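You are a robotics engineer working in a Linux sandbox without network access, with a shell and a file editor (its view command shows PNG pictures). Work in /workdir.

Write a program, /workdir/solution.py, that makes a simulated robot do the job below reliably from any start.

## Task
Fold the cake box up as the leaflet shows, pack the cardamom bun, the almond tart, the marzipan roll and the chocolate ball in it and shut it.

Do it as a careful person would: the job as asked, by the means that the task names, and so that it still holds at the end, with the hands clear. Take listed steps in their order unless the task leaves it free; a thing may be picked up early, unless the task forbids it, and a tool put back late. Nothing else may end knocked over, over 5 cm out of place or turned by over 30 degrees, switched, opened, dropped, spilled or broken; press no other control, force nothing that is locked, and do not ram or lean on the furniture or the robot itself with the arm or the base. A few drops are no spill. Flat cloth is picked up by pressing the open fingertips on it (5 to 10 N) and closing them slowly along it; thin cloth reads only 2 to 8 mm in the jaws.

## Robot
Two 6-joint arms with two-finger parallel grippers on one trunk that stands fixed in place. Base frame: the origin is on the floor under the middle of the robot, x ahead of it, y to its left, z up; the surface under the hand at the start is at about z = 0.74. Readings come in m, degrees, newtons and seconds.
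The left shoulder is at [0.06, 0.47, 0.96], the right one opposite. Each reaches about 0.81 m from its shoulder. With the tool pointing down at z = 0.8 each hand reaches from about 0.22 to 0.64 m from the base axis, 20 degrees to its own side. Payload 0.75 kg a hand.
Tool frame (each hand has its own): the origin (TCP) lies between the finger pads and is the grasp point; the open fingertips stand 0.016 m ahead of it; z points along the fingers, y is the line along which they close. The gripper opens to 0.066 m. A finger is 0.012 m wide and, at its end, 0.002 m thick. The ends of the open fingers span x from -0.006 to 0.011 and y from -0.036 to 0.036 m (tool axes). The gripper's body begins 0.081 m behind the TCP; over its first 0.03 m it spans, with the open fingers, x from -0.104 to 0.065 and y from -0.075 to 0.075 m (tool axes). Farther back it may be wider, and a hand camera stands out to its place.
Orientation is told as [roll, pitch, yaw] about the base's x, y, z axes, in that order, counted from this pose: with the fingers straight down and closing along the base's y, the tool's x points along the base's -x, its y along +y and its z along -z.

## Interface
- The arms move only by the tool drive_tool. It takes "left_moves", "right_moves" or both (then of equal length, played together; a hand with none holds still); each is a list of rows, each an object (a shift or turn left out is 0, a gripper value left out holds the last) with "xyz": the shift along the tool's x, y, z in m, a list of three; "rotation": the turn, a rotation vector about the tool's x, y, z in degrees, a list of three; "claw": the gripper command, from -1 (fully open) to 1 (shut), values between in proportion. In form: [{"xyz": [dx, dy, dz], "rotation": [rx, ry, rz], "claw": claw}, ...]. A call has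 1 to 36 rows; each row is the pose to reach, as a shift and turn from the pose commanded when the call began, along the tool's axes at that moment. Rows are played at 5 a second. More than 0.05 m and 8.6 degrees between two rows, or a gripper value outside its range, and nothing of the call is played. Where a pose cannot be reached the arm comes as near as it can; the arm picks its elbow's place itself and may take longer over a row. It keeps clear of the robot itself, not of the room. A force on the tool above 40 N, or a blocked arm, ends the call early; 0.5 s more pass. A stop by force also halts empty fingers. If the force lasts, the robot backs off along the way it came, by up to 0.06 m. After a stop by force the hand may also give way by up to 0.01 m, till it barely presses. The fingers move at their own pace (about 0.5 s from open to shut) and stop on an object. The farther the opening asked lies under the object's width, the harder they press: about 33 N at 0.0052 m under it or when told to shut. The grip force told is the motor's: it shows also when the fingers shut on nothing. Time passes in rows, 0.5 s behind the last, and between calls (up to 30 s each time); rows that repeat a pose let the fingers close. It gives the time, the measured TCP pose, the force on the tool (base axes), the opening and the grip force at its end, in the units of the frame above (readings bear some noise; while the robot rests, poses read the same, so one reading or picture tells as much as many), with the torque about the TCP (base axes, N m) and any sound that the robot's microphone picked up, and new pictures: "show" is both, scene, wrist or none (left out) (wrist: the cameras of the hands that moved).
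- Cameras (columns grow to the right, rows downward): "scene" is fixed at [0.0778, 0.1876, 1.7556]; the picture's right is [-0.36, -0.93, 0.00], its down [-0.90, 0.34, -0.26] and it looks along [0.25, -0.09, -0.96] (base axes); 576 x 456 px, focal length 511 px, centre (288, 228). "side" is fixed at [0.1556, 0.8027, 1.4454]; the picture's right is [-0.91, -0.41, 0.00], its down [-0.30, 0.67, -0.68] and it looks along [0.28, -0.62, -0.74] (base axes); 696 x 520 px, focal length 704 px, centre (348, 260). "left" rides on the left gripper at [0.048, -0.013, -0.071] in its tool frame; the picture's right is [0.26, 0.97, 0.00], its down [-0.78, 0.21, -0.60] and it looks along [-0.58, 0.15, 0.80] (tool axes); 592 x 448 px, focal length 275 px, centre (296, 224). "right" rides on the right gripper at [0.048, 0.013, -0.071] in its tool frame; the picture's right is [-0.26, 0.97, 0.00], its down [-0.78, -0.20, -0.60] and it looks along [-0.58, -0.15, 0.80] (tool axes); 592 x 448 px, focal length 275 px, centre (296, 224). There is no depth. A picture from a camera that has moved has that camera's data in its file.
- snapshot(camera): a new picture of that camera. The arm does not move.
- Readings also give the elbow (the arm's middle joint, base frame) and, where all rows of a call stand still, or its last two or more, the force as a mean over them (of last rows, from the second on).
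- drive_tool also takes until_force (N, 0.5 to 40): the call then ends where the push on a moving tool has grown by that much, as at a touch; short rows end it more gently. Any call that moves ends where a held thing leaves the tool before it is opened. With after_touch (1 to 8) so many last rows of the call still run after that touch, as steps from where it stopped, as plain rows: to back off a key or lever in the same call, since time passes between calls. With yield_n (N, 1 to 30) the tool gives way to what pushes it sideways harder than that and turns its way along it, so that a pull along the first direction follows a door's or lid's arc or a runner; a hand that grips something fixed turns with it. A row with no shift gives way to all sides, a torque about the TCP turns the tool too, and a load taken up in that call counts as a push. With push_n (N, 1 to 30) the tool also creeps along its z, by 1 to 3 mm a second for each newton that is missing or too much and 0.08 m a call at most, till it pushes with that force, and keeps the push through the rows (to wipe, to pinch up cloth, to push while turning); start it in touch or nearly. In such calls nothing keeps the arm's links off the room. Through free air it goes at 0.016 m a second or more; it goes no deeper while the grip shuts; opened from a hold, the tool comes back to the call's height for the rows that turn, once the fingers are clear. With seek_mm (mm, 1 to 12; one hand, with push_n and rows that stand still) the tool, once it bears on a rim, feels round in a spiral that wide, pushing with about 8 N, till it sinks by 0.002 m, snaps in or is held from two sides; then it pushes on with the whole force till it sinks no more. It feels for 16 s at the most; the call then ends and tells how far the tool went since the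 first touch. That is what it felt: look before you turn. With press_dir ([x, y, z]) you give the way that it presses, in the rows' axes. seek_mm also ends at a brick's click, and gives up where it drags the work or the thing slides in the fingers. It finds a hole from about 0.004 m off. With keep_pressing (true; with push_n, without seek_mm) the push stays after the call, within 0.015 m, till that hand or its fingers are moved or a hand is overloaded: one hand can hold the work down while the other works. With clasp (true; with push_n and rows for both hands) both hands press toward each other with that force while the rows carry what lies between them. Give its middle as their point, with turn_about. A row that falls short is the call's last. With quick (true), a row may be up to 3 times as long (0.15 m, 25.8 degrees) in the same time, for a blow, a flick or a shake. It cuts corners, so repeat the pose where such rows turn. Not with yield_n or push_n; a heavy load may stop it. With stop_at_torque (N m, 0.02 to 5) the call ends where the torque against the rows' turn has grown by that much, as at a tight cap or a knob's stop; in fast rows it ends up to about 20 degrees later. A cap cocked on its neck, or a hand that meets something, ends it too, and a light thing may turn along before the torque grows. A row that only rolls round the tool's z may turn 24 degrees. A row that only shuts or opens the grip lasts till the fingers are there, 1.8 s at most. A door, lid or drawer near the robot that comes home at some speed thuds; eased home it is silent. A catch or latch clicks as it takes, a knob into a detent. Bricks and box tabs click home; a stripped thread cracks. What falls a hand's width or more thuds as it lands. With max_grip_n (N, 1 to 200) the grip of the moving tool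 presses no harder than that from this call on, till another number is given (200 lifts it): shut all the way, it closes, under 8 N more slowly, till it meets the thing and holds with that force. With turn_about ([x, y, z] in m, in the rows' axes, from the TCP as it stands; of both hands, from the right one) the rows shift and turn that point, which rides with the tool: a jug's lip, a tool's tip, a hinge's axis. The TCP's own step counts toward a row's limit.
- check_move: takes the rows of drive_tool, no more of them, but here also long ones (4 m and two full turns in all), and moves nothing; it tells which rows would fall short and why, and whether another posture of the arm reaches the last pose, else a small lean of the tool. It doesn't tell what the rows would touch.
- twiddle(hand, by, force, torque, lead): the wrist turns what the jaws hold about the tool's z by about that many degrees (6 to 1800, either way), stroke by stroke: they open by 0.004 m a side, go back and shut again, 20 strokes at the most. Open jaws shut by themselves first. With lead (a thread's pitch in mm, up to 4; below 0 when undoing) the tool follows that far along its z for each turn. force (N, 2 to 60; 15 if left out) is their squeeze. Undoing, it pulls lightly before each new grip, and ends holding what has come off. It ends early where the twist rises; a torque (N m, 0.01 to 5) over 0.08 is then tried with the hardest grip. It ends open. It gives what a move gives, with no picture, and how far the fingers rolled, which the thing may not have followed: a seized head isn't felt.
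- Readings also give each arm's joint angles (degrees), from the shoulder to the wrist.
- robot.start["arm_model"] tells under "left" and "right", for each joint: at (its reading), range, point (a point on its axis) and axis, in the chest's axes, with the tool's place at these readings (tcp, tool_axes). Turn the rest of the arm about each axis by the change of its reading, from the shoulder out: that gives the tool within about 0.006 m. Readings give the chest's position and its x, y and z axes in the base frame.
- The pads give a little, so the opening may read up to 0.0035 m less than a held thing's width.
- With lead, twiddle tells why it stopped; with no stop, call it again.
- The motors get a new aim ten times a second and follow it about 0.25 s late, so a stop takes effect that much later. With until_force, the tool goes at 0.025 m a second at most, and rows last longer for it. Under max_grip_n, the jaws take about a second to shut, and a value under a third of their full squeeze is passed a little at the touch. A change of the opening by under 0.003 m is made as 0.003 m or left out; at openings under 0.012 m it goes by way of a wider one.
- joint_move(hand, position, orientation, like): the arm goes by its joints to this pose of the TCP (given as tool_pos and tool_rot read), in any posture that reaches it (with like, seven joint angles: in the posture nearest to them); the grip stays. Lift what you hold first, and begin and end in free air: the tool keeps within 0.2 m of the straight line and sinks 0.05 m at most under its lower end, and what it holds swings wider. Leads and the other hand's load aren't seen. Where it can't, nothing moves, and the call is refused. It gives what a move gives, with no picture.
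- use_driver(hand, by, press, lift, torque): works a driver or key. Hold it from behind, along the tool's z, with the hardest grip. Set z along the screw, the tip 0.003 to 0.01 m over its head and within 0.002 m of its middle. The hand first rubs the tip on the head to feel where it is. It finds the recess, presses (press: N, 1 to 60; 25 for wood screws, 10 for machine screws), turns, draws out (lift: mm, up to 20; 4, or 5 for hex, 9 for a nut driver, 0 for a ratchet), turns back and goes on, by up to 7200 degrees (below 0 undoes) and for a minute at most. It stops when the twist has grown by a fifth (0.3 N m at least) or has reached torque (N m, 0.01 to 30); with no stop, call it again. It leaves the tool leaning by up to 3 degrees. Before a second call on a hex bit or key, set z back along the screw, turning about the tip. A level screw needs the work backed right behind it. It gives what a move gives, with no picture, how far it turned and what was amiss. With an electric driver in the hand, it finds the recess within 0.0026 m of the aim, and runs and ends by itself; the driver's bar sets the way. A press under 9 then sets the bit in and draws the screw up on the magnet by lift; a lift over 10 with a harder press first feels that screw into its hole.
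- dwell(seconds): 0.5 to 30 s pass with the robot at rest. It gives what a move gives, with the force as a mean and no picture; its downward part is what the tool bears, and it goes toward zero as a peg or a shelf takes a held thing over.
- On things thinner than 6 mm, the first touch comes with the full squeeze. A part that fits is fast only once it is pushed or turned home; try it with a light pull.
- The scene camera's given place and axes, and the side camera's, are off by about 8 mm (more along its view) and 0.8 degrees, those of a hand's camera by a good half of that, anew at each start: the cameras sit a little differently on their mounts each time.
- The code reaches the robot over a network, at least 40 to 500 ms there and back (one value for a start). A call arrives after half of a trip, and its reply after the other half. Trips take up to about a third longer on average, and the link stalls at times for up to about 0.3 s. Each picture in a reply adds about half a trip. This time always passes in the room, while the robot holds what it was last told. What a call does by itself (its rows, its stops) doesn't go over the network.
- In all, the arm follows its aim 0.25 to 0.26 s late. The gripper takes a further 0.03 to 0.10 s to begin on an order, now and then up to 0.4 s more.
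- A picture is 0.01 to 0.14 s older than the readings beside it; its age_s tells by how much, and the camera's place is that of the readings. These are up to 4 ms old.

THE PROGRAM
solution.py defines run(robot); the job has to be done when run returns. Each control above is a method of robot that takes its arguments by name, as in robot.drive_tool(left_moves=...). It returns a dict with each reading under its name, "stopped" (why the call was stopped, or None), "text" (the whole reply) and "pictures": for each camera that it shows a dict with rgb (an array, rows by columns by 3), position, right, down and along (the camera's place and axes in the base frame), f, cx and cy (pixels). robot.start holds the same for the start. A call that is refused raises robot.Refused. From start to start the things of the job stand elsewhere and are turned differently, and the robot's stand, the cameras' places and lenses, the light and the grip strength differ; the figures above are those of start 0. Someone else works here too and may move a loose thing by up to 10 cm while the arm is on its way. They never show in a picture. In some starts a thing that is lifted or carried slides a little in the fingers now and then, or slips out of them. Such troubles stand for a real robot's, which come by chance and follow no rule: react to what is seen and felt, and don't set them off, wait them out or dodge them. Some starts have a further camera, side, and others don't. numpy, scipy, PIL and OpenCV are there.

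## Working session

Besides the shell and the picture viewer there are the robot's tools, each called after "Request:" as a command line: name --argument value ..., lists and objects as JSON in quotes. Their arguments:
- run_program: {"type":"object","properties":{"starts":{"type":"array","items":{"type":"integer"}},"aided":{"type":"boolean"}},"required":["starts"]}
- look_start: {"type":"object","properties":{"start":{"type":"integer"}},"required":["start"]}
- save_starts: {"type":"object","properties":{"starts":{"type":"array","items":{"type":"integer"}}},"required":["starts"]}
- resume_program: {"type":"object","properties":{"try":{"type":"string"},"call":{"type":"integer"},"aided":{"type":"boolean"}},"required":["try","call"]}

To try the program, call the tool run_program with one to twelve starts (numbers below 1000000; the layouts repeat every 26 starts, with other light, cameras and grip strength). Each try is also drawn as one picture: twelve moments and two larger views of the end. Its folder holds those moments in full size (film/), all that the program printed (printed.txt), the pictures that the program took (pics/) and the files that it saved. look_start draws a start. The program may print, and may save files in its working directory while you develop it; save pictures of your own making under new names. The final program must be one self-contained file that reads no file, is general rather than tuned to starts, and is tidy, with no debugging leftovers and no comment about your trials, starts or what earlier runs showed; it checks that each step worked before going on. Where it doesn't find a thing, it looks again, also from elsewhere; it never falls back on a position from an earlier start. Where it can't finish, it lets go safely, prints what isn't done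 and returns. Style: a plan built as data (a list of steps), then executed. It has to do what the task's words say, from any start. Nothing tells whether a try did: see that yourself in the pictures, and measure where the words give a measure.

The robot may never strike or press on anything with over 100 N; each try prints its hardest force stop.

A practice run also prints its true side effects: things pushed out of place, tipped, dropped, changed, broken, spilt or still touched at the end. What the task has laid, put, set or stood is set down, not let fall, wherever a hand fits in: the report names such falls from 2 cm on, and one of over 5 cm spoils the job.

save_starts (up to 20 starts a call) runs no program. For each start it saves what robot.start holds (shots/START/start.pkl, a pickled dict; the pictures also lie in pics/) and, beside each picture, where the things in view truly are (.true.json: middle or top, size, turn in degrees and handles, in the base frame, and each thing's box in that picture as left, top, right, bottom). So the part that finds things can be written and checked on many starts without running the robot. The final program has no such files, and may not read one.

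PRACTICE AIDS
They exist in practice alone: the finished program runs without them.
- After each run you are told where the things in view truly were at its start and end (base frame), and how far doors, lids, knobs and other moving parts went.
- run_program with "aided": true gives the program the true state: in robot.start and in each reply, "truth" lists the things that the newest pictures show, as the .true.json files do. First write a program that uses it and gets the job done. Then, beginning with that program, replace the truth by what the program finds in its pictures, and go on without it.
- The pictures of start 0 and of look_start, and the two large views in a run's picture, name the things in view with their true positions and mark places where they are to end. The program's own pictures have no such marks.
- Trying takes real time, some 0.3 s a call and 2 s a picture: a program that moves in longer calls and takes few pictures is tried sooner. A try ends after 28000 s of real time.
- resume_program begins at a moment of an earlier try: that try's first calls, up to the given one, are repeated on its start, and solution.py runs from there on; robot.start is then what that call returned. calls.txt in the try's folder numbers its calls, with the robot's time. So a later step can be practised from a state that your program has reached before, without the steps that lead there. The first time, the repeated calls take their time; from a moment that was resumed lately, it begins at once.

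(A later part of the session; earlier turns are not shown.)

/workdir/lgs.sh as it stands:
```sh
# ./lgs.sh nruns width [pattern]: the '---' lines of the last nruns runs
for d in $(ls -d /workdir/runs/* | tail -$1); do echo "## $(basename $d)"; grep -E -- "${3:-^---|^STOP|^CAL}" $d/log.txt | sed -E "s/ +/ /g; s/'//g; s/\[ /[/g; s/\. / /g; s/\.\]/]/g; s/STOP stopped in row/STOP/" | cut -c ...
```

Request:
run_program --starts '[104,112,113,116,117,122,125,127]' --aided true

```text
start 104: the program ran to its end; ended at 343 s after 291 calls; force stops 0; side effects: none; picture: runs/072_start104/film.png
truly, at the start (base frame, m): cake box middle [0.313, 0.167, 0.741], turned -15.0 degrees; cardamom bun middle [0.471, -0.09, 0.757], turned -157.0 degrees; cake box inside top [0.313, 0.169, 0.743], turned -15.0 degrees; almond tart middle [0.43, -0.207, 0.757], turned -73.0 degrees; marzipan roll middle [0.51, -0.175, 0.756], turned -62.0 degrees; chocolate ball middle [0.393, -0.12, 0.759], turned -157.0 degrees; cake tray middle [0.452, -0.149, 0.745], turned -157.0 degrees; cake box front wall middle [0.286, 0.068, 0.741], turned to -0.0 degrees (shut 90.0, open 0.0); cake box right side middle [0.427, 0.136, 0.741], turned to -0.0 degrees (shut 90.0, open 0.0); cake box wall top middle [0.278, 0.039, 0.741], turned to -0.0 degrees (shut 90.0, open 0.0); cake box right front ear middle [0.4, 0.037, 0.741], turned to -0.0 degrees (shut 90.0, open 0.0); cake box inner wall middle [0.27, 0.01, 0.741], turned to -0.0 degrees (shut 90.0, open 0.0); cake box back wall middle [0.34, 0.267, 0.741], turned to -0.0 degrees (shut 90.0, open 0.0); cake box left side middle [0.199, 0.198, 0.741], turned to -0.0 degrees (shut 90.0, open 0.0); cake box left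 front ear middle [0.172, 0.099, 0.741], turned to -0.0 degrees (shut 90.0, open 0.0); cake box right back ear middle [0.453, 0.235, 0.741], turned to 0.0 degrees (shut 90.0, open 0.0)
truly, at the end (base frame, m): cake box middle [0.341, 0.193, 0.742], turned -2.0 degrees; cardamom bun middle [0.471, -0.09, 0.757], turned -157.0 degrees; cake box inside top [0.341, 0.195, 0.743], turned -2.0 degrees; almond tart middle [0.43, -0.207, 0.757], turned -73.0 degrees; marzipan roll middle [0.51, -0.175, 0.756], turned -62.0 degrees; chocolate ball middle [0.393, -0.12, 0.759], turned -157.0 degrees; cake box front wall middle [0.338, 0.09, 0.742], turned to 0.1 degrees (shut 90.0, open 0.0); cake box back wall middle [0.345, 0.296, 0.742], turned to -0.0 degrees (shut 90.0, open 0.0); cake box right side middle [0.459, 0.189, 0.743], turned to 3.1 degrees (shut 90.0, open 0.0); cake box left side middle [0.223, 0.197, 0.742], turned to 0.0 degrees (shut 90.0, open 0.0); cake box wall top middle [0.336, 0.06, 0.742], turned to -0.0 degrees (shut 90.0, open 0.0); cake box right front ear middle [0.455, 0.087, 0.743], turned to 0.0 degrees (shut 90.0, open 0.0); cake box right back ear middle [0.463, 0.292, 0.743], turned to 0.0 degrees (shut 90.0, open 0.0); cake box left front ear middle [0.22, 0.095, 0.742], turned to 0.0 degrees (shut 90.0, open 0.0); cake box left back ear middle [0.227, 0.3, 0.742], turned to 0.0 degrees (shut 90.0, open 0.0); cake box inner wall middle [0.335, 0.031, 0.742], turned to 0.0 degrees (shut 90.0, open 0.0)
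truly, parts that move: cake box front wall turns from 90 (shut) to 0 (open) degrees: -0 at the start, -0 to 0.1 on the way, 0.1 at the end; cake box right side turns from 90 (shut) to 0 (open) degrees: -0 at the start, -0 to 18.4 on the way, 3.1 at the end; cake box wall top turns from 90 (shut) to 0 (open) degrees: -0 at the start, -0 to -0 on the way, -0 at the end; cake box right front ear turns from 90 (shut) to 0 (open) degrees: -0 at the start, -0 to -0 on the way, 0 at the end; cake box inner wall turns from 90 (shut) to 0 (open) degrees: -0 at the start, -0 to 0.1 on the way, 0 at the end; cake box back wall turns from 90 (shut) to 0 (open) degrees: -0 at the start, -0 to -0 on the way, -0 at the end; cake box left side turns from 90 (shut) to 0 (open) degrees: -0 at the start, -0 to -0 on the way, 0 at the end; cake box left front ear turns from 90 (shut) to 0 (open) degrees: -0 at the start, -0 to -0 on the way, 0 at the end

start 112: the program ran to its end; ended at 343 s after 313 calls; force stops 0; side effects: none; picture: runs/072_start112/film.png
truly, at the start (base frame, m): cake box middle [0.25, 0.158, 0.741], turned 34.0 degrees; cardamom bun middle [0.334, -0.184, 0.757], turned -96.0 degrees; cake box inside top [0.249, 0.159, 0.743], turned 34.0 degrees; almond tart middle [0.417, -0.276, 0.757], turned -12.0 degrees; marzipan roll middle [0.427, -0.19, 0.756], turned -1.0 degrees; chocolate ball middle [0.323, -0.267, 0.759], turned -96.0 degrees; cake tray middle [0.377, -0.229, 0.745], turned -96.0 degrees; cake box front wall middle [0.307, 0.072, 0.741], turned to -0.0 degrees (shut 90.0, open 0.0); cake box wall top middle [0.324, 0.047, 0.741], turned to -0.0 degrees (shut 90.0, open 0.0); cake box right front ear middle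 [0.405, 0.138, 0.741], turned to -0.0 degrees (shut 90.0, open 0.0); cake box inner wall middle [0.341, 0.023, 0.741], turned to -0.0 degrees (shut 90.0, open 0.0); cake box right side middle [0.348, 0.224, 0.741], turned to -0.0 degrees (shut 90.0, open 0.0); cake box left front ear middle [0.209, 0.007, 0.741], turned to -0.0 degrees (shut 90.0, open 0.0); cake box leaflet middle [0.603, 0.189, 0.873], turned -88.0 degrees; cake box left side middle [0.152, 0.092, 0.741], turned to 0.0 degrees (shut 90.0, open 0.0); cake box back wall middle [0.192, 0.243, 0.741], turned to -0.0 degrees (shut 90.0, open 0.0)
truly, at the end (base frame, m): cake box middle [0.318, 0.181, 0.742], turned 10.0 degrees; cardamom bun middle [0.334, -0.184, 0.757], turned -96.0 degrees; cake box inside top [0.318, 0.183, 0.743], turned 10.0 degrees; almond tart middle [0.417, -0.276, 0.757], turned -12.0 degrees; marzipan roll middle [0.427, -0.19, 0.756], turned -1.0 degrees; chocolate ball middle [0.323, -0.267, 0.759], turned -96.0 degrees; cake box right side middle [0.434, 0.201, 0.748], turned to 15.2 degrees (shut 90.0, open 0.0); cake box front wall middle [0.335, 0.079, 0.742], turned to 0.1 degrees (shut 90.0, open 0.0); cake box back wall middle [0.301, 0.283, 0.742], turned to -0.0 degrees (shut 90.0, open 0.0); cake box left side middle [0.202, 0.161, 0.742], turned to 0.0 degrees (shut 90.0, open 0.0); cake box wall top middle [0.34, 0.05, 0.742], turned to -0.0 degrees (shut 90.0, open 0.0); cake box right front ear middle [0.451, 0.099, 0.748], turned to 0.0 degrees (shut 90.0, open 0.0); cake box right back ear middle [0.417, 0.302, 0.748], turned to 0.1 degrees (shut 90.0, open 0.0); cake box inner wall middle [0.345, 0.021, 0.742], turned to 0.0 degrees (shut 90.0, open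 0.0); cake box left front ear middle [0.219, 0.06, 0.742], turned to 0.0 degrees (shut 90.0, open 0.0); cake box left back ear middle [0.185, 0.263, 0.742], turned to 0.0 degrees (shut 90.0, open 0.0)
truly, parts that move: cake box front wall turns from 90 (shut) to 0 (open) degrees: -0 at the start, -0 to 0.1 on the way, 0.1 at the end; cake box wall top turns from 90 (shut) to 0 (open) degrees: -0 at the start, -0.1 to -0 on the way, -0 at the end; cake box right front ear turns from 90 (shut) to 0 (open) degrees: -0 at the start, -0 to -0 on the way, 0 at the end; cake box inner wall turns from 90 (shut) to 0 (open) degrees: -0 at the start, -0 to 0.1 on the way, 0 at the end; cake box right side turns from 90 (shut) to 0 (open) degrees: -0 at the start, -0 to 39.1 on the way, 15.2 at the end; cake box left front ear turns from 90 (shut) to 0 (open) degrees: -0 at the start, -0 to -0 on the way, 0 at the end; cake box left side turns from 90 (shut) to 0 (open) degrees: 0 at the start, 0 to 0 on the way, 0 at the end; cake box back wall turns from 90 (shut) to 0 (open) degrees: -0 at the start, -0 to -0 on the way, -0 at the end

start 113: the program ran to its end; ended at 351 s after 389 calls; force stops 0; side effects: none; picture: runs/072_start113/film.png
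truly, at the start (base frame, m): cake box middle [0.248, 0.113, 0.741], turned 30.0 degrees; cardamom bun middle [0.299, -0.331, 0.757], turned 22.0 degrees; cake box inside top [0.247, 0.114, 0.743], turned 30.0 degrees; almond tart middle [0.341, -0.214, 0.757], turned 106.0 degrees; marzipan roll middle [0.26, -0.246, 0.756], turned 117.0 degrees; chocolate ball middle [0.377, -0.302, 0.759], turned 22.0 degrees; cake box wall top middle [0.314, -0.003, 0.741], turned to -0.0 degrees (shut 90.0, open 0.0); cake box front wall middle [0.299, 0.023, 0.741], turned to -0.0 degrees (shut 90.0, open 0.0); cake box inner wall middle [0.329, -0.028, 0.741], turned to -0.0 degrees (shut 90.0, open 0.0); cake box left front ear middle [0.197, -0.035, 0.741], turned to -0.0 degrees (shut 90.0, open 0.0); cake box right front ear middle [0.402, 0.083, 0.741], turned to -0.0 degrees (shut 90.0, open 0.0); cake box left side middle [0.146, 0.054, 0.741], turned to 0.0 degrees (shut 90.0, open 0.0); cake tray middle [0.318, -0.272, 0.745], turned 22.0 degrees; cake box right side middle [0.351, 0.172, 0.741], turned to -0.0 degrees (shut 90.0, open 0.0); cake box leaflet middle [0.59, 0.03, 0.873], turned -93.0 degrees; cake box back wall middle [0.197, 0.203, 0.741], turned to -0.0 degrees (shut 90.0, open 0.0)
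truly, at the end (base frame, m): cake box middle [0.323, 0.184, 0.742], turned 1.0 degrees; cardamom bun middle [0.299, -0.331, 0.757], turned 22.0 degrees; cake box inside top [0.323, 0.185, 0.743], turned 1.0 degrees; almond tart middle [0.341, -0.214, 0.757], turned 106.0 degrees; marzipan roll middle [0.26, -0.246, 0.756], turned 117.0 degrees; chocolate ball middle [0.377, -0.302, 0.759], turned 22.0 degrees; cake box right side middle [0.423, 0.185, 0.767], turned to 70.8 degrees (shut 90.0, open 0.0); cake box front wall middle [0.324, 0.08, 0.742], turned to 0.0 degrees (shut 90.0, open 0.0); cake box right front ear middle [0.424, 0.082, 0.767], turned to -0.0 degrees (shut 90.0, open 0.0); cake box right back ear middle [0.422, 0.287, 0.767], turned to 0.0 degrees (shut 90.0, open 0.0); cake box back wall middle [0.322, 0.287, 0.742], turned to -0.0 degrees (shut 90.0, open 0.0); cake box wall top middle [0.324, 0.05, 0.742], turned to -0.0 degrees (shut 90.0, open 0.0); cake box left side middle [0.205, 0.182, 0.742], turned to 0.0 degrees (shut 90.0, open 0.0); cake box inner wall middle [0.324, 0.021, 0.742], turned to 0.0 degrees (shut 90.0, open 0.0); cake box left front ear middle [0.206, 0.08, 0.742], turned to 0.0 degrees (shut 90.0, open 0.0); cake box left back ear middle [0.204, 0.285, 0.742], turned to 0.1 degrees (shut 90.0, open 0.0)
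truly, parts that move: cake box wall top turns from 90 (shut) to 0 (open) degrees: -0 at the start, -0.1 to -0 on the way, -0 at the end; cake box front wall turns from 90 (shut) to 0 (open) degrees: -0 at the start, -0 to 0.2 on the way, 0 at the end; cake box inner wall turns from 90 (shut) to 0 (open) degrees: -0 at the start, -0 to 0.1 on the way, 0 at the end; cake box left front ear turns from 90 (shut) to 0 (open) degrees: -0 at the start, -0 to -0 on the way, 0 at the end; cake box right front ear turns from 90 (shut) to 0 (open) degrees: -0 at the start, -0 to -0 on the way, -0 at the end; cake box left side turns from 90 (shut) to 0 (open) degrees: 0 at the start, 0 to 0 on the way, 0 at the end; cake box right side turns from 90 (shut) to 0 (open) degrees: -0 at the start, -0 to 127.2 on the way, 70.8 at the end; cake box back wall turns from 90 (shut) to 0 (open) degrees: -0 at the start, -0 to -0 on the way, -0 at the end

start 116: the program ran to its end; ended at 340 s after 269 calls; force stops 0; side effects: none; picture: runs/072_start116/film.png
truly, at the start (base frame, m): cake box middle [0.292, 0.198, 0.741], turned 27.0 degrees; cardamom bun middle [0.425, -0.267, 0.757], turned 18.0 degrees; cake box inside top [0.291, 0.2, 0.743], turned 27.0 degrees; almond tart middle [0.476, -0.154, 0.757], turned 102.0 degrees; marzipan roll middle [0.394, -0.179, 0.756], turned 113.0 degrees; chocolate ball middle [0.505, -0.245, 0.759], turned 18.0 degrees; cake box front wall middle [0.339, 0.107, 0.741], turned to -0.0 degrees (shut 90.0, open 0.0); cake box wall top middle [0.353, 0.08, 0.741], turned to -0.0 degrees (shut 90.0, open 0.0); cake box inner wall middle [0.366, 0.054, 0.741], turned to -0.0 degrees (shut 90.0, open 0.0);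 cake box left front ear middle [0.234, 0.053, 0.741], turned to -0.0 degrees (shut 90.0, open 0.0); cake box right front ear middle [0.444, 0.161, 0.741], turned to -0.0 degrees (shut 90.0, open 0.0); cake box left side middle [0.187, 0.144, 0.741], turned to 0.0 degrees (shut 90.0, open 0.0); cake box right side middle [0.397, 0.253, 0.741], turned to -0.0 degrees (shut 90.0, open 0.0); cake tray middle [0.449, -0.21, 0.745], turned 18.0 degrees; cake box back wall middle [0.245, 0.29, 0.741], turned to -0.0 degrees (shut 90.0, open 0.0); cake box left back ear middle [0.14, 0.235, 0.741], turned to 0.0 degrees (shut 90.0, open 0.0)
truly, at the end (base frame, m): cake box middle [0.322, 0.184, 0.742], turned 5.0 degrees; cardamom bun middle [0.425, -0.267, 0.757], turned 18.0 degrees; cake box inside top [0.322, 0.186, 0.743], turned 5.0 degrees; almond tart middle [0.476, -0.154, 0.757], turned 102.0 degrees; marzipan roll middle [0.394, -0.179, 0.756], turned 113.0 degrees; chocolate ball middle [0.505, -0.245, 0.759], turned 18.0 degrees; cake box right side middle [0.42, 0.194, 0.767], turned to 74.9 degrees (shut 90.0, open 0.0); cake box back wall middle [0.312, 0.287, 0.742], turned to -0.0 degrees (shut 90.0, open 0.0); cake box right back ear middle [0.41, 0.296, 0.767], turned to 0.1 degrees (shut 90.0, open 0.0); cake box front wall middle [0.332, 0.082, 0.742], turned to 0.0 degrees (shut 90.0, open 0.0); cake box right front ear middle [0.429, 0.092, 0.767], turned to 0.0 degrees (shut 90.0, open 0.0); cake box left side middle [0.204, 0.173, 0.742], turned to 0.0 degrees (shut 90.0, open 0.0); cake box wall top middle [0.334, 0.052, 0.742], turned to -0.0 degrees (shut 90.0, open 0.0); cake box inner wall middle [0.337, 0.023, 0.742], turned to 0.1 degrees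 (shut 90.0, open 0.0); cake box left back ear middle [0.194, 0.275, 0.742], turned to 0.0 degrees (shut 90.0, open 0.0); cake box left front ear middle [0.214, 0.071, 0.742], turned to 0.0 degrees (shut 90.0, open 0.0)
truly, parts that move: cake box front wall turns from 90 (shut) to 0 (open) degrees: -0 at the start, -0 to 0.1 on the way, 0 at the end; cake box wall top turns from 90 (shut) to 0 (open) degrees: -0 at the start, -0.1 to -0 on the way, -0 at the end; cake box inner wall turns from 90 (shut) to 0 (open) degrees: -0 at the start, -0 to 0.1 on the way, 0.1 at the end; cake box left front ear turns from 90 (shut) to 0 (open) degrees: -0 at the start, -0 to -0 on the way, 0 at the end; cake box right front ear turns from 90 (shut) to 0 (open) degrees: -0 at the start, -0 to -0 on the way, 0 at the end; cake box left side turns from 90 (shut) to 0 (open) degrees: 0 at the start, 0 to 0 on the way, 0 at the end; cake box right side turns from 90 (shut) to 0 (open) degrees: -0 at the start, -0 to 132.4 on the way, 74.9 at the end; cake box back wall turns from 90 (shut) to 0 (open) degrees: -0 at the start, -0 to -0 on the way, -0 at the end

start 117: the program ran to its end; ended at 308 s after 309 calls; force stops 0; side effects: none; picture: runs/072_start117/film.png
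truly, at the start (base frame, m): cake box middle [0.285, 0.204, 0.741], turned 21.0 degrees; cardamom bun middle [0.377, -0.101, 0.757], turned -104.0 degrees; cake box inside top [0.285, 0.206, 0.743], turned 21.0 degrees; almond tart middle [0.446, -0.203, 0.757], turned -20.0 degrees; marzipan roll middle [0.468, -0.12, 0.756], turned -9.0 degrees; chocolate ball middle [0.354, -0.18, 0.759], turned -104.0 degrees; cake tray middle [0.413, -0.151, 0.745], turned -104.0 degrees; cake box right side middle [0.395, 0.247, 0.741], turned to -0.0 degrees (shut 90.0, open 0.0); cake box right front ear middle [0.432, 0.152, 0.741], turned to -0.0 degrees (shut 90.0, open 0.0); cake box front wall middle [0.323, 0.108, 0.741], turned to -0.0 degrees (shut 90.0, open 0.0); cake box wall top middle [0.334, 0.08, 0.741], turned to -0.0 degrees (shut 90.0, open 0.0); cake box inner wall middle [0.344, 0.053, 0.741], turned to -0.0 degrees (shut 90.0, open 0.0); cake box right back ear middle [0.358, 0.343, 0.741], turned to 0.0 degrees (shut 90.0, open 0.0); cake box back wall middle [0.247, 0.3, 0.741], turned to -0.0 degrees (shut 90.0, open 0.0); cake box left side middle [0.175, 0.161, 0.741], turned to -0.0 degrees (shut 90.0, open 0.0); cake box left front ear middle [0.213, 0.066, 0.741], turned to -0.0 degrees (shut 90.0, open 0.0)
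truly, at the end (base frame, m): cake box middle [0.356, 0.198, 0.742], turned 1.0 degrees; cardamom bun middle [0.377, -0.101, 0.757], turned -104.0 degrees; cake box inside top [0.356, 0.199, 0.743], turned 1.0 degrees; almond tart middle [0.446, -0.203, 0.757], turned -20.0 degrees; marzipan roll middle [0.468, -0.12, 0.756], turned -9.0 degrees; chocolate ball middle [0.354, -0.18, 0.759], turned -104.0 degrees; cake box right side middle [0.456, 0.199, 0.767], turned to 72.5 degrees (shut 90.0, open 0.0); cake box front wall middle [0.358, 0.094, 0.742], turned to 0.0 degrees (shut 90.0, open 0.0); cake box back wall middle [0.354, 0.301, 0.742], turned to -0.0 degrees (shut 90.0, open 0.0); cake box right front ear middle [0.458, 0.097, 0.767], turned to -1.1 degrees (shut 90.0, open 0.0); cake box left side middle [0.238, 0.196, 0.742], turned to 0.1 degrees (shut 90.0, open 0.0); cake box right back ear middle [0.454, 0.302, 0.767], turned to -1.1 degrees (shut 90.0, open 0.0); cake box wall top middle [0.358, 0.064, 0.742], turned to -0.1 degrees (shut 90.0, open 0.0); cake box left front ear middle [0.24, 0.093, 0.742], turned to 0.0 degrees (shut 90.0, open 0.0); cake box inner wall middle [0.359, 0.035, 0.742], turned to 0.1 degrees (shut 90.0, open 0.0); cake box left back ear middle [0.236, 0.298, 0.742], turned to 0.0 degrees (shut 90.0, open 0.0)
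truly, parts that move: cake box right side turns from 90 (shut) to 0 (open) degrees: -0 at the start, -0 to 135.8 on the way, 72.5 at the end; cake box right front ear turns from 90 (shut) to 0 (open) degrees: -0 at the start, -2.6 to -0 on the way, -1.1 at the end; cake box front wall turns from 90 (shut) to 0 (open) degrees: -0 at the start, -0 to 0.2 on the way, 0 at the end; cake box wall top turns from 90 (shut) to 0 (open) degrees: -0 at the start, -0.1 to -0 on the way, -0.1 at the end; cake box inner wall turns from 90 (shut) to 0 (open) degrees: -0 at the start, -0 to 0.1 on the way, 0.1 at the end; cake box right back ear turns from 90 (shut) to 0 (open) degrees: 0 at the start, -2.6 to 0 on the way, -1.1 at the end; cake box back wall turns from 90 (shut) to 0 (open) degrees: -0 at the start, -0 to -0 on the way, -0 at the end; cake box left side turns from 90 (shut) to 0 (open) degrees: -0 at the start, -0 to 0.1 on the way, 0.1 at the end

start 122: the program ran to its end; ended at 342 s after 315 calls; force stops 0; side effects: none; picture: runs/072_start122/film.png
truly, at the start (base frame, m): cake box middle [0.305, 0.243, 0.741], turned 20.0 degrees; cardamom bun middle [0.441, -0.22, 0.757], turned 50.0 degrees; cake box inside top [0.304, 0.245, 0.743], turned 20.0 degrees; almond tart middle [0.423, -0.098, 0.757], turned 134.0 degrees; marzipan roll middle [0.367, -0.163, 0.756], turned 145.0 degrees; chocolate ball middle [0.496, -0.158, 0.759], turned 50.0 degrees; cake tray middle [0.43, -0.159, 0.745], turned 50.0 degrees; cake box front wall middle [0.34, 0.146, 0.741], turned to -0.0 degrees (shut 90.0, open 0.0); cake box wall top middle [0.35, 0.118, 0.741], turned to -0.0 degrees (shut 90.0, open 0.0); cake box inner wall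 middle [0.36, 0.09, 0.741], turned to -0.0 degrees (shut 90.0, open 0.0); cake box left front ear middle [0.229, 0.107, 0.741], turned to -0.0 degrees (shut 90.0, open 0.0); cake box left side middle [0.194, 0.203, 0.741], turned to -0.0 degrees (shut 90.0, open 0.0); cake box right front ear middle [0.451, 0.187, 0.741], turned to -0.0 degrees (shut 90.0, open 0.0); cake box right side middle [0.416, 0.284, 0.741], turned to -0.0 degrees (shut 90.0, open 0.0); cake box back wall middle [0.27, 0.34, 0.741], turned to -0.0 degrees (shut 90.0, open 0.0); cake box left back ear middle [0.159, 0.3, 0.741], turned to 0.0 degrees (shut 90.0, open 0.0)
truly, at the end (base frame, m): cake box middle [0.303, 0.192, 0.742], turned 4.0 degrees; cardamom bun middle [0.441, -0.22, 0.757], turned 50.0 degrees; cake box inside top [0.302, 0.193, 0.743], turned 4.0 degrees; almond tart middle [0.423, -0.098, 0.757], turned 134.0 degrees; marzipan roll middle [0.367, -0.163, 0.756], turned 145.0 degrees; chocolate ball middle [0.496, -0.158, 0.759], turned 50.0 degrees; cake box front wall middle [0.31, 0.089, 0.742], turned to 0.1 degrees (shut 90.0, open 0.0); cake box back wall middle [0.295, 0.294, 0.742], turned to -0.0 degrees (shut 90.0, open 0.0); cake box right side middle [0.42, 0.2, 0.742], turned to 0.9 degrees (shut 90.0, open 0.0); cake box left side middle [0.185, 0.183, 0.742], turned to 0.0 degrees (shut 90.0, open 0.0); cake box wall top middle [0.312, 0.059, 0.742], turned to -0.0 degrees (shut 90.0, open 0.0); cake box right front ear middle [0.428, 0.098, 0.742], turned to 0.1 degrees (shut 90.0, open 0.0); cake box right back ear middle [0.413, 0.303, 0.742], turned to 0.0 degrees (shut 90.0, open 0.0); cake box left front ear middle [0.193, 0.081, 0.742], turned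 to 0.0 degrees (shut 90.0, open 0.0); cake box inner wall middle [0.315, 0.029, 0.742], turned to 0.0 degrees (shut 90.0, open 0.0); cake box left back ear middle [0.177, 0.285, 0.742], turned to 0.0 degrees (shut 90.0, open 0.0)
truly, parts that move: cake box front wall turns from 90 (shut) to 0 (open) degrees: -0 at the start, -0 to 0.1 on the way, 0.1 at the end; cake box wall top turns from 90 (shut) to 0 (open) degrees: -0 at the start, -0 to -0 on the way, -0 at the end; cake box inner wall turns from 90 (shut) to 0 (open) degrees: -0 at the start, -0 to -0 on the way, 0 at the end; cake box left front ear turns from 90 (shut) to 0 (open) degrees: -0 at the start, -0 to -0 on the way, 0 at the end; cake box left side turns from 90 (shut) to 0 (open) degrees: -0 at the start, -0 to -0 on the way, 0 at the end; cake box right front ear turns from 90 (shut) to 0 (open) degrees: -0 at the start, -0 to 0.1 on the way, 0.1 at the end; cake box right side turns from 90 (shut) to 0 (open) degrees: -0 at the start, -0 to 12.9 on the way, 0.9 at the end; cake box back wall turns from 90 (shut) to 0 (open) degrees: -0 at the start, -0 to -0 on the way, -0 at the end

start 125: the program ran to its end; ended at 340 s after 333 calls; force stops 0; side effects: none; picture: runs/072_start125/film.png
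truly, at the start (base frame, m): cake box middle [0.33, 0.185, 0.741], turned 33.0 degrees; cardamom bun middle [0.325, -0.263, 0.757], turned 23.0 degrees; cake box inside top [0.329, 0.187, 0.743], turned 33.0 degrees; almond tart middle [0.366, -0.146, 0.757], turned 107.0 degrees; marzipan roll middle [0.286, -0.179, 0.756], turned 118.0 degrees; chocolate ball middle [0.403, -0.234, 0.759], turned 23.0 degrees; cake box front wall middle [0.387, 0.099, 0.741], turned to -0.0 degrees (shut 90.0, open 0.0); cake box wall top middle [0.403, 0.074, 0.741], turned to -0.0 degrees (shut 90.0, open 0.0); cake box left front ear middle [0.288, 0.035, 0.741], turned to -0.0 degrees (shut 90.0, open 0.0); cake box inner wall middle [0.419, 0.049, 0.741], turned to -0.0 degrees (shut 90.0, open 0.0); cake box left side middle [0.231, 0.121, 0.741], turned to 0.0 degrees (shut 90.0, open 0.0); cake tray middle [0.344, -0.204, 0.745], turned 23.0 degrees; cake box right front ear middle [0.485, 0.164, 0.741], turned to -0.0 degrees (shut 90.0, open 0.0); cake box right side middle [0.429, 0.25, 0.741], turned to -0.0 degrees (shut 90.0, open 0.0); cake box back wall middle [0.274, 0.272, 0.741], turned to -0.0 degrees (shut 90.0, open 0.0); cake box left back ear middle [0.175, 0.206, 0.741], turned to 0.0 degrees (shut 90.0, open 0.0)
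truly, at the end (base frame, m): cake box middle [0.346, 0.185, 0.742], turned 5.0 degrees; cardamom bun middle [0.325, -0.263, 0.757], turned 23.0 degrees; cake box inside top [0.346, 0.186, 0.743], turned 5.0 degrees; almond tart middle [0.366, -0.146, 0.757], turned 107.0 degrees; marzipan roll middle [0.286, -0.179, 0.756], turned 118.0 degrees; chocolate ball middle [0.403, -0.234, 0.759], turned 23.0 degrees; cake box right side middle [0.463, 0.195, 0.747], turned to 11.8 degrees (shut 90.0, open 0.0); cake box front wall middle [0.355, 0.082, 0.742], turned to 0.2 degrees (shut 90.0, open 0.0); cake box back wall middle [0.337, 0.287, 0.742], turned to -0.0 degrees (shut 90.0, open 0.0); cake box left side middle [0.228, 0.174, 0.742], turned to 0.0 degrees (shut 90.0, open 0.0); cake box wall top middle [0.358, 0.052, 0.742], turned to -0.0 degrees (shut 90.0, open 0.0); cake box right front ear middle [0.472, 0.093, 0.747], turned to 0.0 degrees (shut 90.0, open 0.0); cake box right back ear middle [0.454, 0.297, 0.747], turned to 0.0 degrees (shut 90.0, open 0.0); cake box inner wall middle [0.36, 0.023, 0.742], turned to 0.0 degrees (shut 90.0, open 0.0); cake box left front ear middle [0.238, 0.072, 0.742], turned to 0.0 degrees (shut 90.0, open 0.0); cake box left back ear middle [0.219, 0.276, 0.742], turned to 0.0 degrees (shut 90.0, open 0.0)
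truly, parts that move: cake box front wall turns from 90 (shut) to 0 (open) degrees: -0 at the start, -0 to 0.2 on the way, 0.2 at the end; cake box wall top turns from 90 (shut) to 0 (open) degrees: -0 at the start, -0.1 to -0 on the way, -0 at the end; cake box left front ear turns from 90 (shut) to 0 (open) degrees: -0 at the start, -0 to -0 on the way, 0 at the end; cake box inner wall turns from 90 (shut) to 0 (open) degrees: -0 at the start, -0 to 0.1 on the way, 0 at the end; cake box left side turns from 90 (shut) to 0 (open) degrees: 0 at the start, 0 to 0 on the way, 0 at the end; cake box right front ear turns from 90 (shut) to 0 (open) degrees: -0 at the start, -0 to -0 on the way, 0 at the end; cake box right side turns from 90 (shut) to 0 (open) degrees: -0 at the start, -0 to 34.8 on the way, 11.8 at the end; cake box back wall turns from 90 (shut) to 0 (open) degrees: -0 at the start, -0 to -0 on the way, -0 at the end

start 127: the program ran to its end; ended at 354 s after 361 calls; force stops 0; side effects: none; picture: runs/072_start127/film.png
truly, at the start (base frame, m): cake box middle [0.448, 0.181, 0.741], turned 2.0 degrees; cardamom bun middle [0.414, -0.101, 0.757], turned 160.0 degrees; cake box inside top [0.448, 0.183, 0.743], turned 2.0 degrees; almond tart middle [0.305, -0.16, 0.757], turned -116.0 degrees; marzipan roll middle [0.386, -0.19, 0.756], turned -105.0 degrees; chocolate ball middle [0.337, -0.07, 0.759], turned 160.0 degrees; cake box left side middle [0.33, 0.177, 0.741], turned to -0.0 degrees (shut 90.0, open 0.0); cake box left front ear middle [0.333, 0.075, 0.741], turned to -0.0 degrees (shut 90.0, open 0.0); cake box left back ear middle [0.326, 0.28, 0.741], turned to 0.0 degrees (shut 90.0, open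 0.0); cake box front wall middle [0.451, 0.078, 0.741], turned to -0.0 degrees (shut 90.0, open 0.0); cake box back wall middle [0.444, 0.285, 0.741], turned to -0.0 degrees (shut 90.0, open 0.0); cake box wall top middle [0.452, 0.048, 0.741], turned to -0.0 degrees (shut 90.0, open 0.0); cake tray middle [0.361, -0.132, 0.745], turned 160.0 degrees; cake box inner wall middle [0.453, 0.019, 0.741], turned to -0.0 degrees (shut 90.0, open 0.0); cake box left lid wing middle [0.334, 0.382, 0.741], turned to 0.0 degrees (shut 90.0, open 0.0); cake box right side middle [0.566, 0.185, 0.741], turned to -0.0 degrees (shut 90.0, open 0.0)
truly, at the end (base frame, m): cake box middle [0.356, 0.184, 0.742], turned 1.0 degrees; cardamom bun middle [0.415, -0.102, 0.757], turned 160.0 degrees; cake box inside top [0.355, 0.185, 0.743], turned 1.0 degrees; almond tart middle [0.306, -0.161, 0.757], turned -116.0 degrees; marzipan roll middle [0.387, -0.191, 0.756], turned -105.0 degrees; chocolate ball middle [0.338, -0.071, 0.759], turned 160.0 degrees; cake box right side middle [0.466, 0.186, 0.76], turned to 44.2 degrees (shut 90.0, open 0.0); cake box front wall middle [0.358, 0.08, 0.742], turned to 0.0 degrees (shut 90.0, open 0.0); cake box wall top middle [0.358, 0.051, 0.742], turned to -0.1 degrees (shut 90.0, open 0.0); cake box right front ear middle [0.468, 0.084, 0.76], turned to 0.0 degrees (shut 90.0, open 0.0); cake box back wall middle [0.353, 0.287, 0.742], turned to 0.0 degrees (shut 90.0, open 0.0); cake box left side middle [0.237, 0.181, 0.742], turned to 0.0 degrees (shut 90.0, open 0.0); cake box right back ear middle [0.464, 0.289, 0.76], turned to 0.0 degrees (shut 90.0, open 0.0); cake box inner wall middle [0.359, 0.021, 0.741], turned to 0.1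 degrees (shut 90.0, open 0.0); cake box left front ear middle [0.24, 0.079, 0.742], turned to 0.0 degrees (shut 90.0, open 0.0); cake box left back ear middle [0.235, 0.284, 0.742], turned to 0.0 degrees (shut 90.0, open 0.0)
truly, parts that move: cake box left side turns from 90 (shut) to 0 (open) degrees: -0 at the start, -0 to -0 on the way, 0 at the end; cake box left front ear turns from 90 (shut) to 0 (open) degrees: -0 at the start, -0 to -0 on the way, 0 at the end; cake box left back ear turns from 90 (shut) to 0 (open) degrees: 0 at the start, 0 to 0 on the way, 0 at the end; cake box front wall turns from 90 (shut) to 0 (open) degrees: -0 at the start, -0 to 0.1 on the way, 0 at the end; cake box back wall turns from 90 (shut) to 0 (open) degrees: -0 at the start, -0 to -0 on the way, 0 at the end; cake box wall top turns from 90 (shut) to 0 (open) degrees: -0 at the start, -0.1 to -0 on the way, -0.1 at the end; cake box inner wall turns from 90 (shut) to 0 (open) degrees: -0 at the start, -0 to 0.1 on the way, 0.1 at the end; cake box left lid wing turns from 90 (shut) to 0 (open) degrees: 0 at the start, 0 to 0 on the way, 0 at the end
```

```bash
cd /workdir; awk 'NR%4==0' /tmp/mem.log | tail -8; ./lgs.sh 8 130 '^---|^STOP|^CAL|^=== (cpu|CRASH)'
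```

```text
19:35:33 1072 0.24 17
19:37:33 1199 0.22 17
19:39:33 1206 0.40 17
19:41:33 1215 0.37 17
19:43:33 401 0.24 2
## 072_start104
--- find 5 t7 313 167 -15 d 3.2 9.1 -0.9 
CAL count 6 of 12 {left: -0.3 0.2 -0.2 -0.0 -2.0 0.9, right: 0.8 0.3 -0.3 -3.0 -0.9 1.8}
--- survey<place 91 t134 336 192 -6 d 6.0 -1.8 -0.3 
--- survey<place 127 t178 346 196 -2 d 6.5 -1.8 -0.2 
--- unseat<pinch_up 163 t214 347 195 -2 d 6.0 -2.1 -0.3 
--- unseat<pinch_up 205 t256 347 195 -3 d 6.0 -1.5 -0.3 
--- unseat<pinch_up 243 t294 345 195 -3 d 5.8 -1.8 -0.3 
--- unseat<pinch_up 291 t341 341 193 -2 d 5.8 -1.7 -0.3 rs3 
=== cpu 5 mem 232708
## 072_start112
--- find 5 t7 250 158 34 d -2.0 -5.7 -0.1 
CAL count 6 of 12 {left: -0.5 0.2 -0.0 1.5 -0.5 0.8, right: -1.0 -0.4 -0.0 3.2 -0.6 1.4}
--- survey<place 97 t135 311 180 18 d 1.8 1.4 0.0 
--- survey<place 131 t176 337 187 2 d 2.6 1.7 0.2 
--- unseat<pinch_up 175 t216 334 187 3 d 1.9 1.7 0.2 
--- unseat<pinch_up 209 t249 330 187 4 d 1.7 1.5 0.2 
--- unseat<pinch_up 265 t298 326 186 6 d 1.8 1.2 0.1 rs6 
--- unseat<pinch_up 313 t342 318 181 10 d 2.2 1.3 0.0 rs15 
=== cpu 5 mem 233032
## 072_start113
--- find 5 t7 248 113 30 d -0.5 11.3 0.3 
CAL count 5 of 12 {left: 0.4 0.2 -0.0 -0.7 0.1 -0.4, right: 0.3 -0.1 0.3 -0.4 -1.4 -1.3}
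--- survey<place 89 t109 330 184 5 d 0.4 -0.4 0.2 
--- unseat<pinch_up 121 t132 329 183 5 d 0.1 -0.3 0.2 
--- unseat<pinch_up 157 t159 325 182 6 d 0.1 -0.5 0.2 rs4 
--- unseat<pinch_up 209 t201 316 176 10 d -0.0 -0.5 0.1 rs14 
--- survey<place 249 t238 336 185 1 d 0.7 -0.2 0.2 rs14 
--- unseat<lever_up 283 t263 324 184 4 d -0.1 -0.4 0.1 rs27 
--- unseat<lever_up 317 t290 307 182 6 d -0.1 -0.6 0.3 rs37 
--- survey<place 355 t326 341 184 1 d 0.5 -0.4 0.1 rs37 
--- unseat<lever_up 389 t351 323 184 1 d 0.9 -0.8 0.3 rs71 
=== cpu 6 mem 230264
## 072_start116
--- find 5 t7 292 198 27 d 12.0 -10.1 0.8 
CAL count 6 of 12 {left: 2.4 -0.2 -0.0 -5.6 0.3 -1.4, right: -1.3 -0.8 0.7 3.6 -1.2 -3.2}
--- survey<place 85 t132 350 187 5 d 2.4 0.2 0.2 
--- unseat<pinch_up 125 t177 345 185 6 d 2.3 0.6 0.2 rs3 
--- survey<place 155 t218 355 194 -0 d 2.4 0.4 0.3 rs3 
--- unseat<pinch_up 191 t256 349 191 2 d 2.1 0.9 0.3 rs15 
--- unseat<lever_up 235 t301 336 188 5 d 2.0 0.5 0.5 rs30 
--- unseat<lever_up 269 t339 322 184 5 d 1.6 0.5 0.4 rs75 
=== cpu 5 mem 232544
## 072_start117
--- find 5 t6 285 204 21 d -13.1 23.9 0.7 
CAL count 6 of 12 {left: -0.7 0.2 0.0 -0.2 -0.6 0.8, right: 0.4 0.2 -0.2 -2.7 2.1 1.9}
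--- survey<place 85 t110 359 191 8 d -1.9 -4.7 -0.5 
--- survey<place 123 t148 362 194 1 d -1.8 -4.5 -0.6 
--- unseat<pinch_up 167 t180 357 192 2 d -2.2 -4.4 -0.5 rs3 
--- unseat<pinch_up 205 t212 355 189 5 d -2.2 -4.3 -0.6 rs16 
--- unseat<lever_up 243 t244 351 187 7 d -2.2 -4.5 -0.5 rs27 
--- survey<place 275 t279 359 197 1 d -1.7 -4.6 -0.5 rs27 
--- unseat<lever_up 309 t307 356 198 1 d -2.6 -4.5 -0.3 rs72 
=== cpu 6 mem 232452
## 072_start122
--- find 5 t7 305 243 20 d -0.9 -7.0 0.1 
CAL count 6 of 12 {left: -0.8 0.1 -0.1 0.6 -2.1 3.1, right: -0.8 -0.4 0.2 1.0 -0.0 -1.8}
--- survey<place 93 t128 313 193 5 d 5.6 -2.4 -0.5 
--- unseat<pinch_up 123 t154 313 193 5 d 5.5 -2.2 -0.4 
--- unseat<pinch_up 161 t189 311 192 5 d 5.5 -1.9 -0.5 
--- unseat<pinch_up 197 t228 310 193 4 d 5.4 -2.0 -0.4 
--- unseat<pinch_up 231 t260 309 193 3 d 5.3 -2.2 -0.2 
--- unseat<pinch_up 263 t291 307 192 3 d 5.6 -2.0 -0.6 
--- unseat<pinch_up 315 t341 303 192 4 d 5.4 -1.9 -0.3 
=== cpu 6 mem 234444
## 072_start125
--- find 5 t7 330 185 33 d 5.6 -5.1 0.8 
CAL count 6 of 12 {left: 0.0 0.4 -0.3 0.4 -1.3 -1.1, right: -0.6 -0.0 -0.2 1.7 -1.9 3.1}
--- survey<place 85 t117 335 186 6 d 6.4 0.7 0.1 
--- unseat<pinch_up 113 t140 334 185 5 d 5.6 1.0 0.4 
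--- unseat<pinch_up 147 t174 331 185 5 d 6.0 0.8 0.4 
--- unseat<pinch_up 183 t204 329 185 5 d 6.3 0.9 0.1 
--- unseat<pinch_up 213 t230 328 185 5 d 6.1 0.9 0.3 
--- unseat<pinch_up 257 t265 325 183 6 d 5.9 1.0 0.3 rs3 
--- survey<place 295 t306 355 188 2 d 6.6 0.8 0.3 rs3 
--- unseat<pinch_up 333 t340 346 185 5 d 6.2 0.9 0.2 rs12 
=== cpu 6 mem 232648
## 072_start127
--- find 5 t6 448 181 2 d -11.6 -1.3 0.1 
CAL count 6 of 12 {left: 1.3 0.3 -0.1 -2.0 1.8 1.5, right: 0.2 -0.0 -0.4 0.7 -0.7 -1.2}
--- survey<place 87 t114 374 186 -2 d -2.4 2.9 0.7 
--- unseat<pinch_up 115 t138 372 185 -1 d -2.2 4.0 0.6 
--- unseat<pinch_up 153 t168 373 183 -1 d -2.4 4.4 0.8 
--- unseat<pinch_up 183 t194 369 183 -1 d -2.4 4.2 0.8 
--- unseat<pinch_up 219 t224 368 180 -0 d -2.3 4.0 0.6 rs4 
--- unseat<pinch_up 255 t255 362 178 2 d -2.5 3.9 0.5 rs14 
--- unseat<lever_up 293 t286 349 178 3 d -2.6 3.9 0.8 rs28 
--- unseat<lever_up 327 t316 332 177 4 d -2.8 3.6 0.8 rs44 
--- survey<place 361 t353 356 184 1 d -2.7 2.7 0.8 rs44 
=== cpu 6 mem 232944
```

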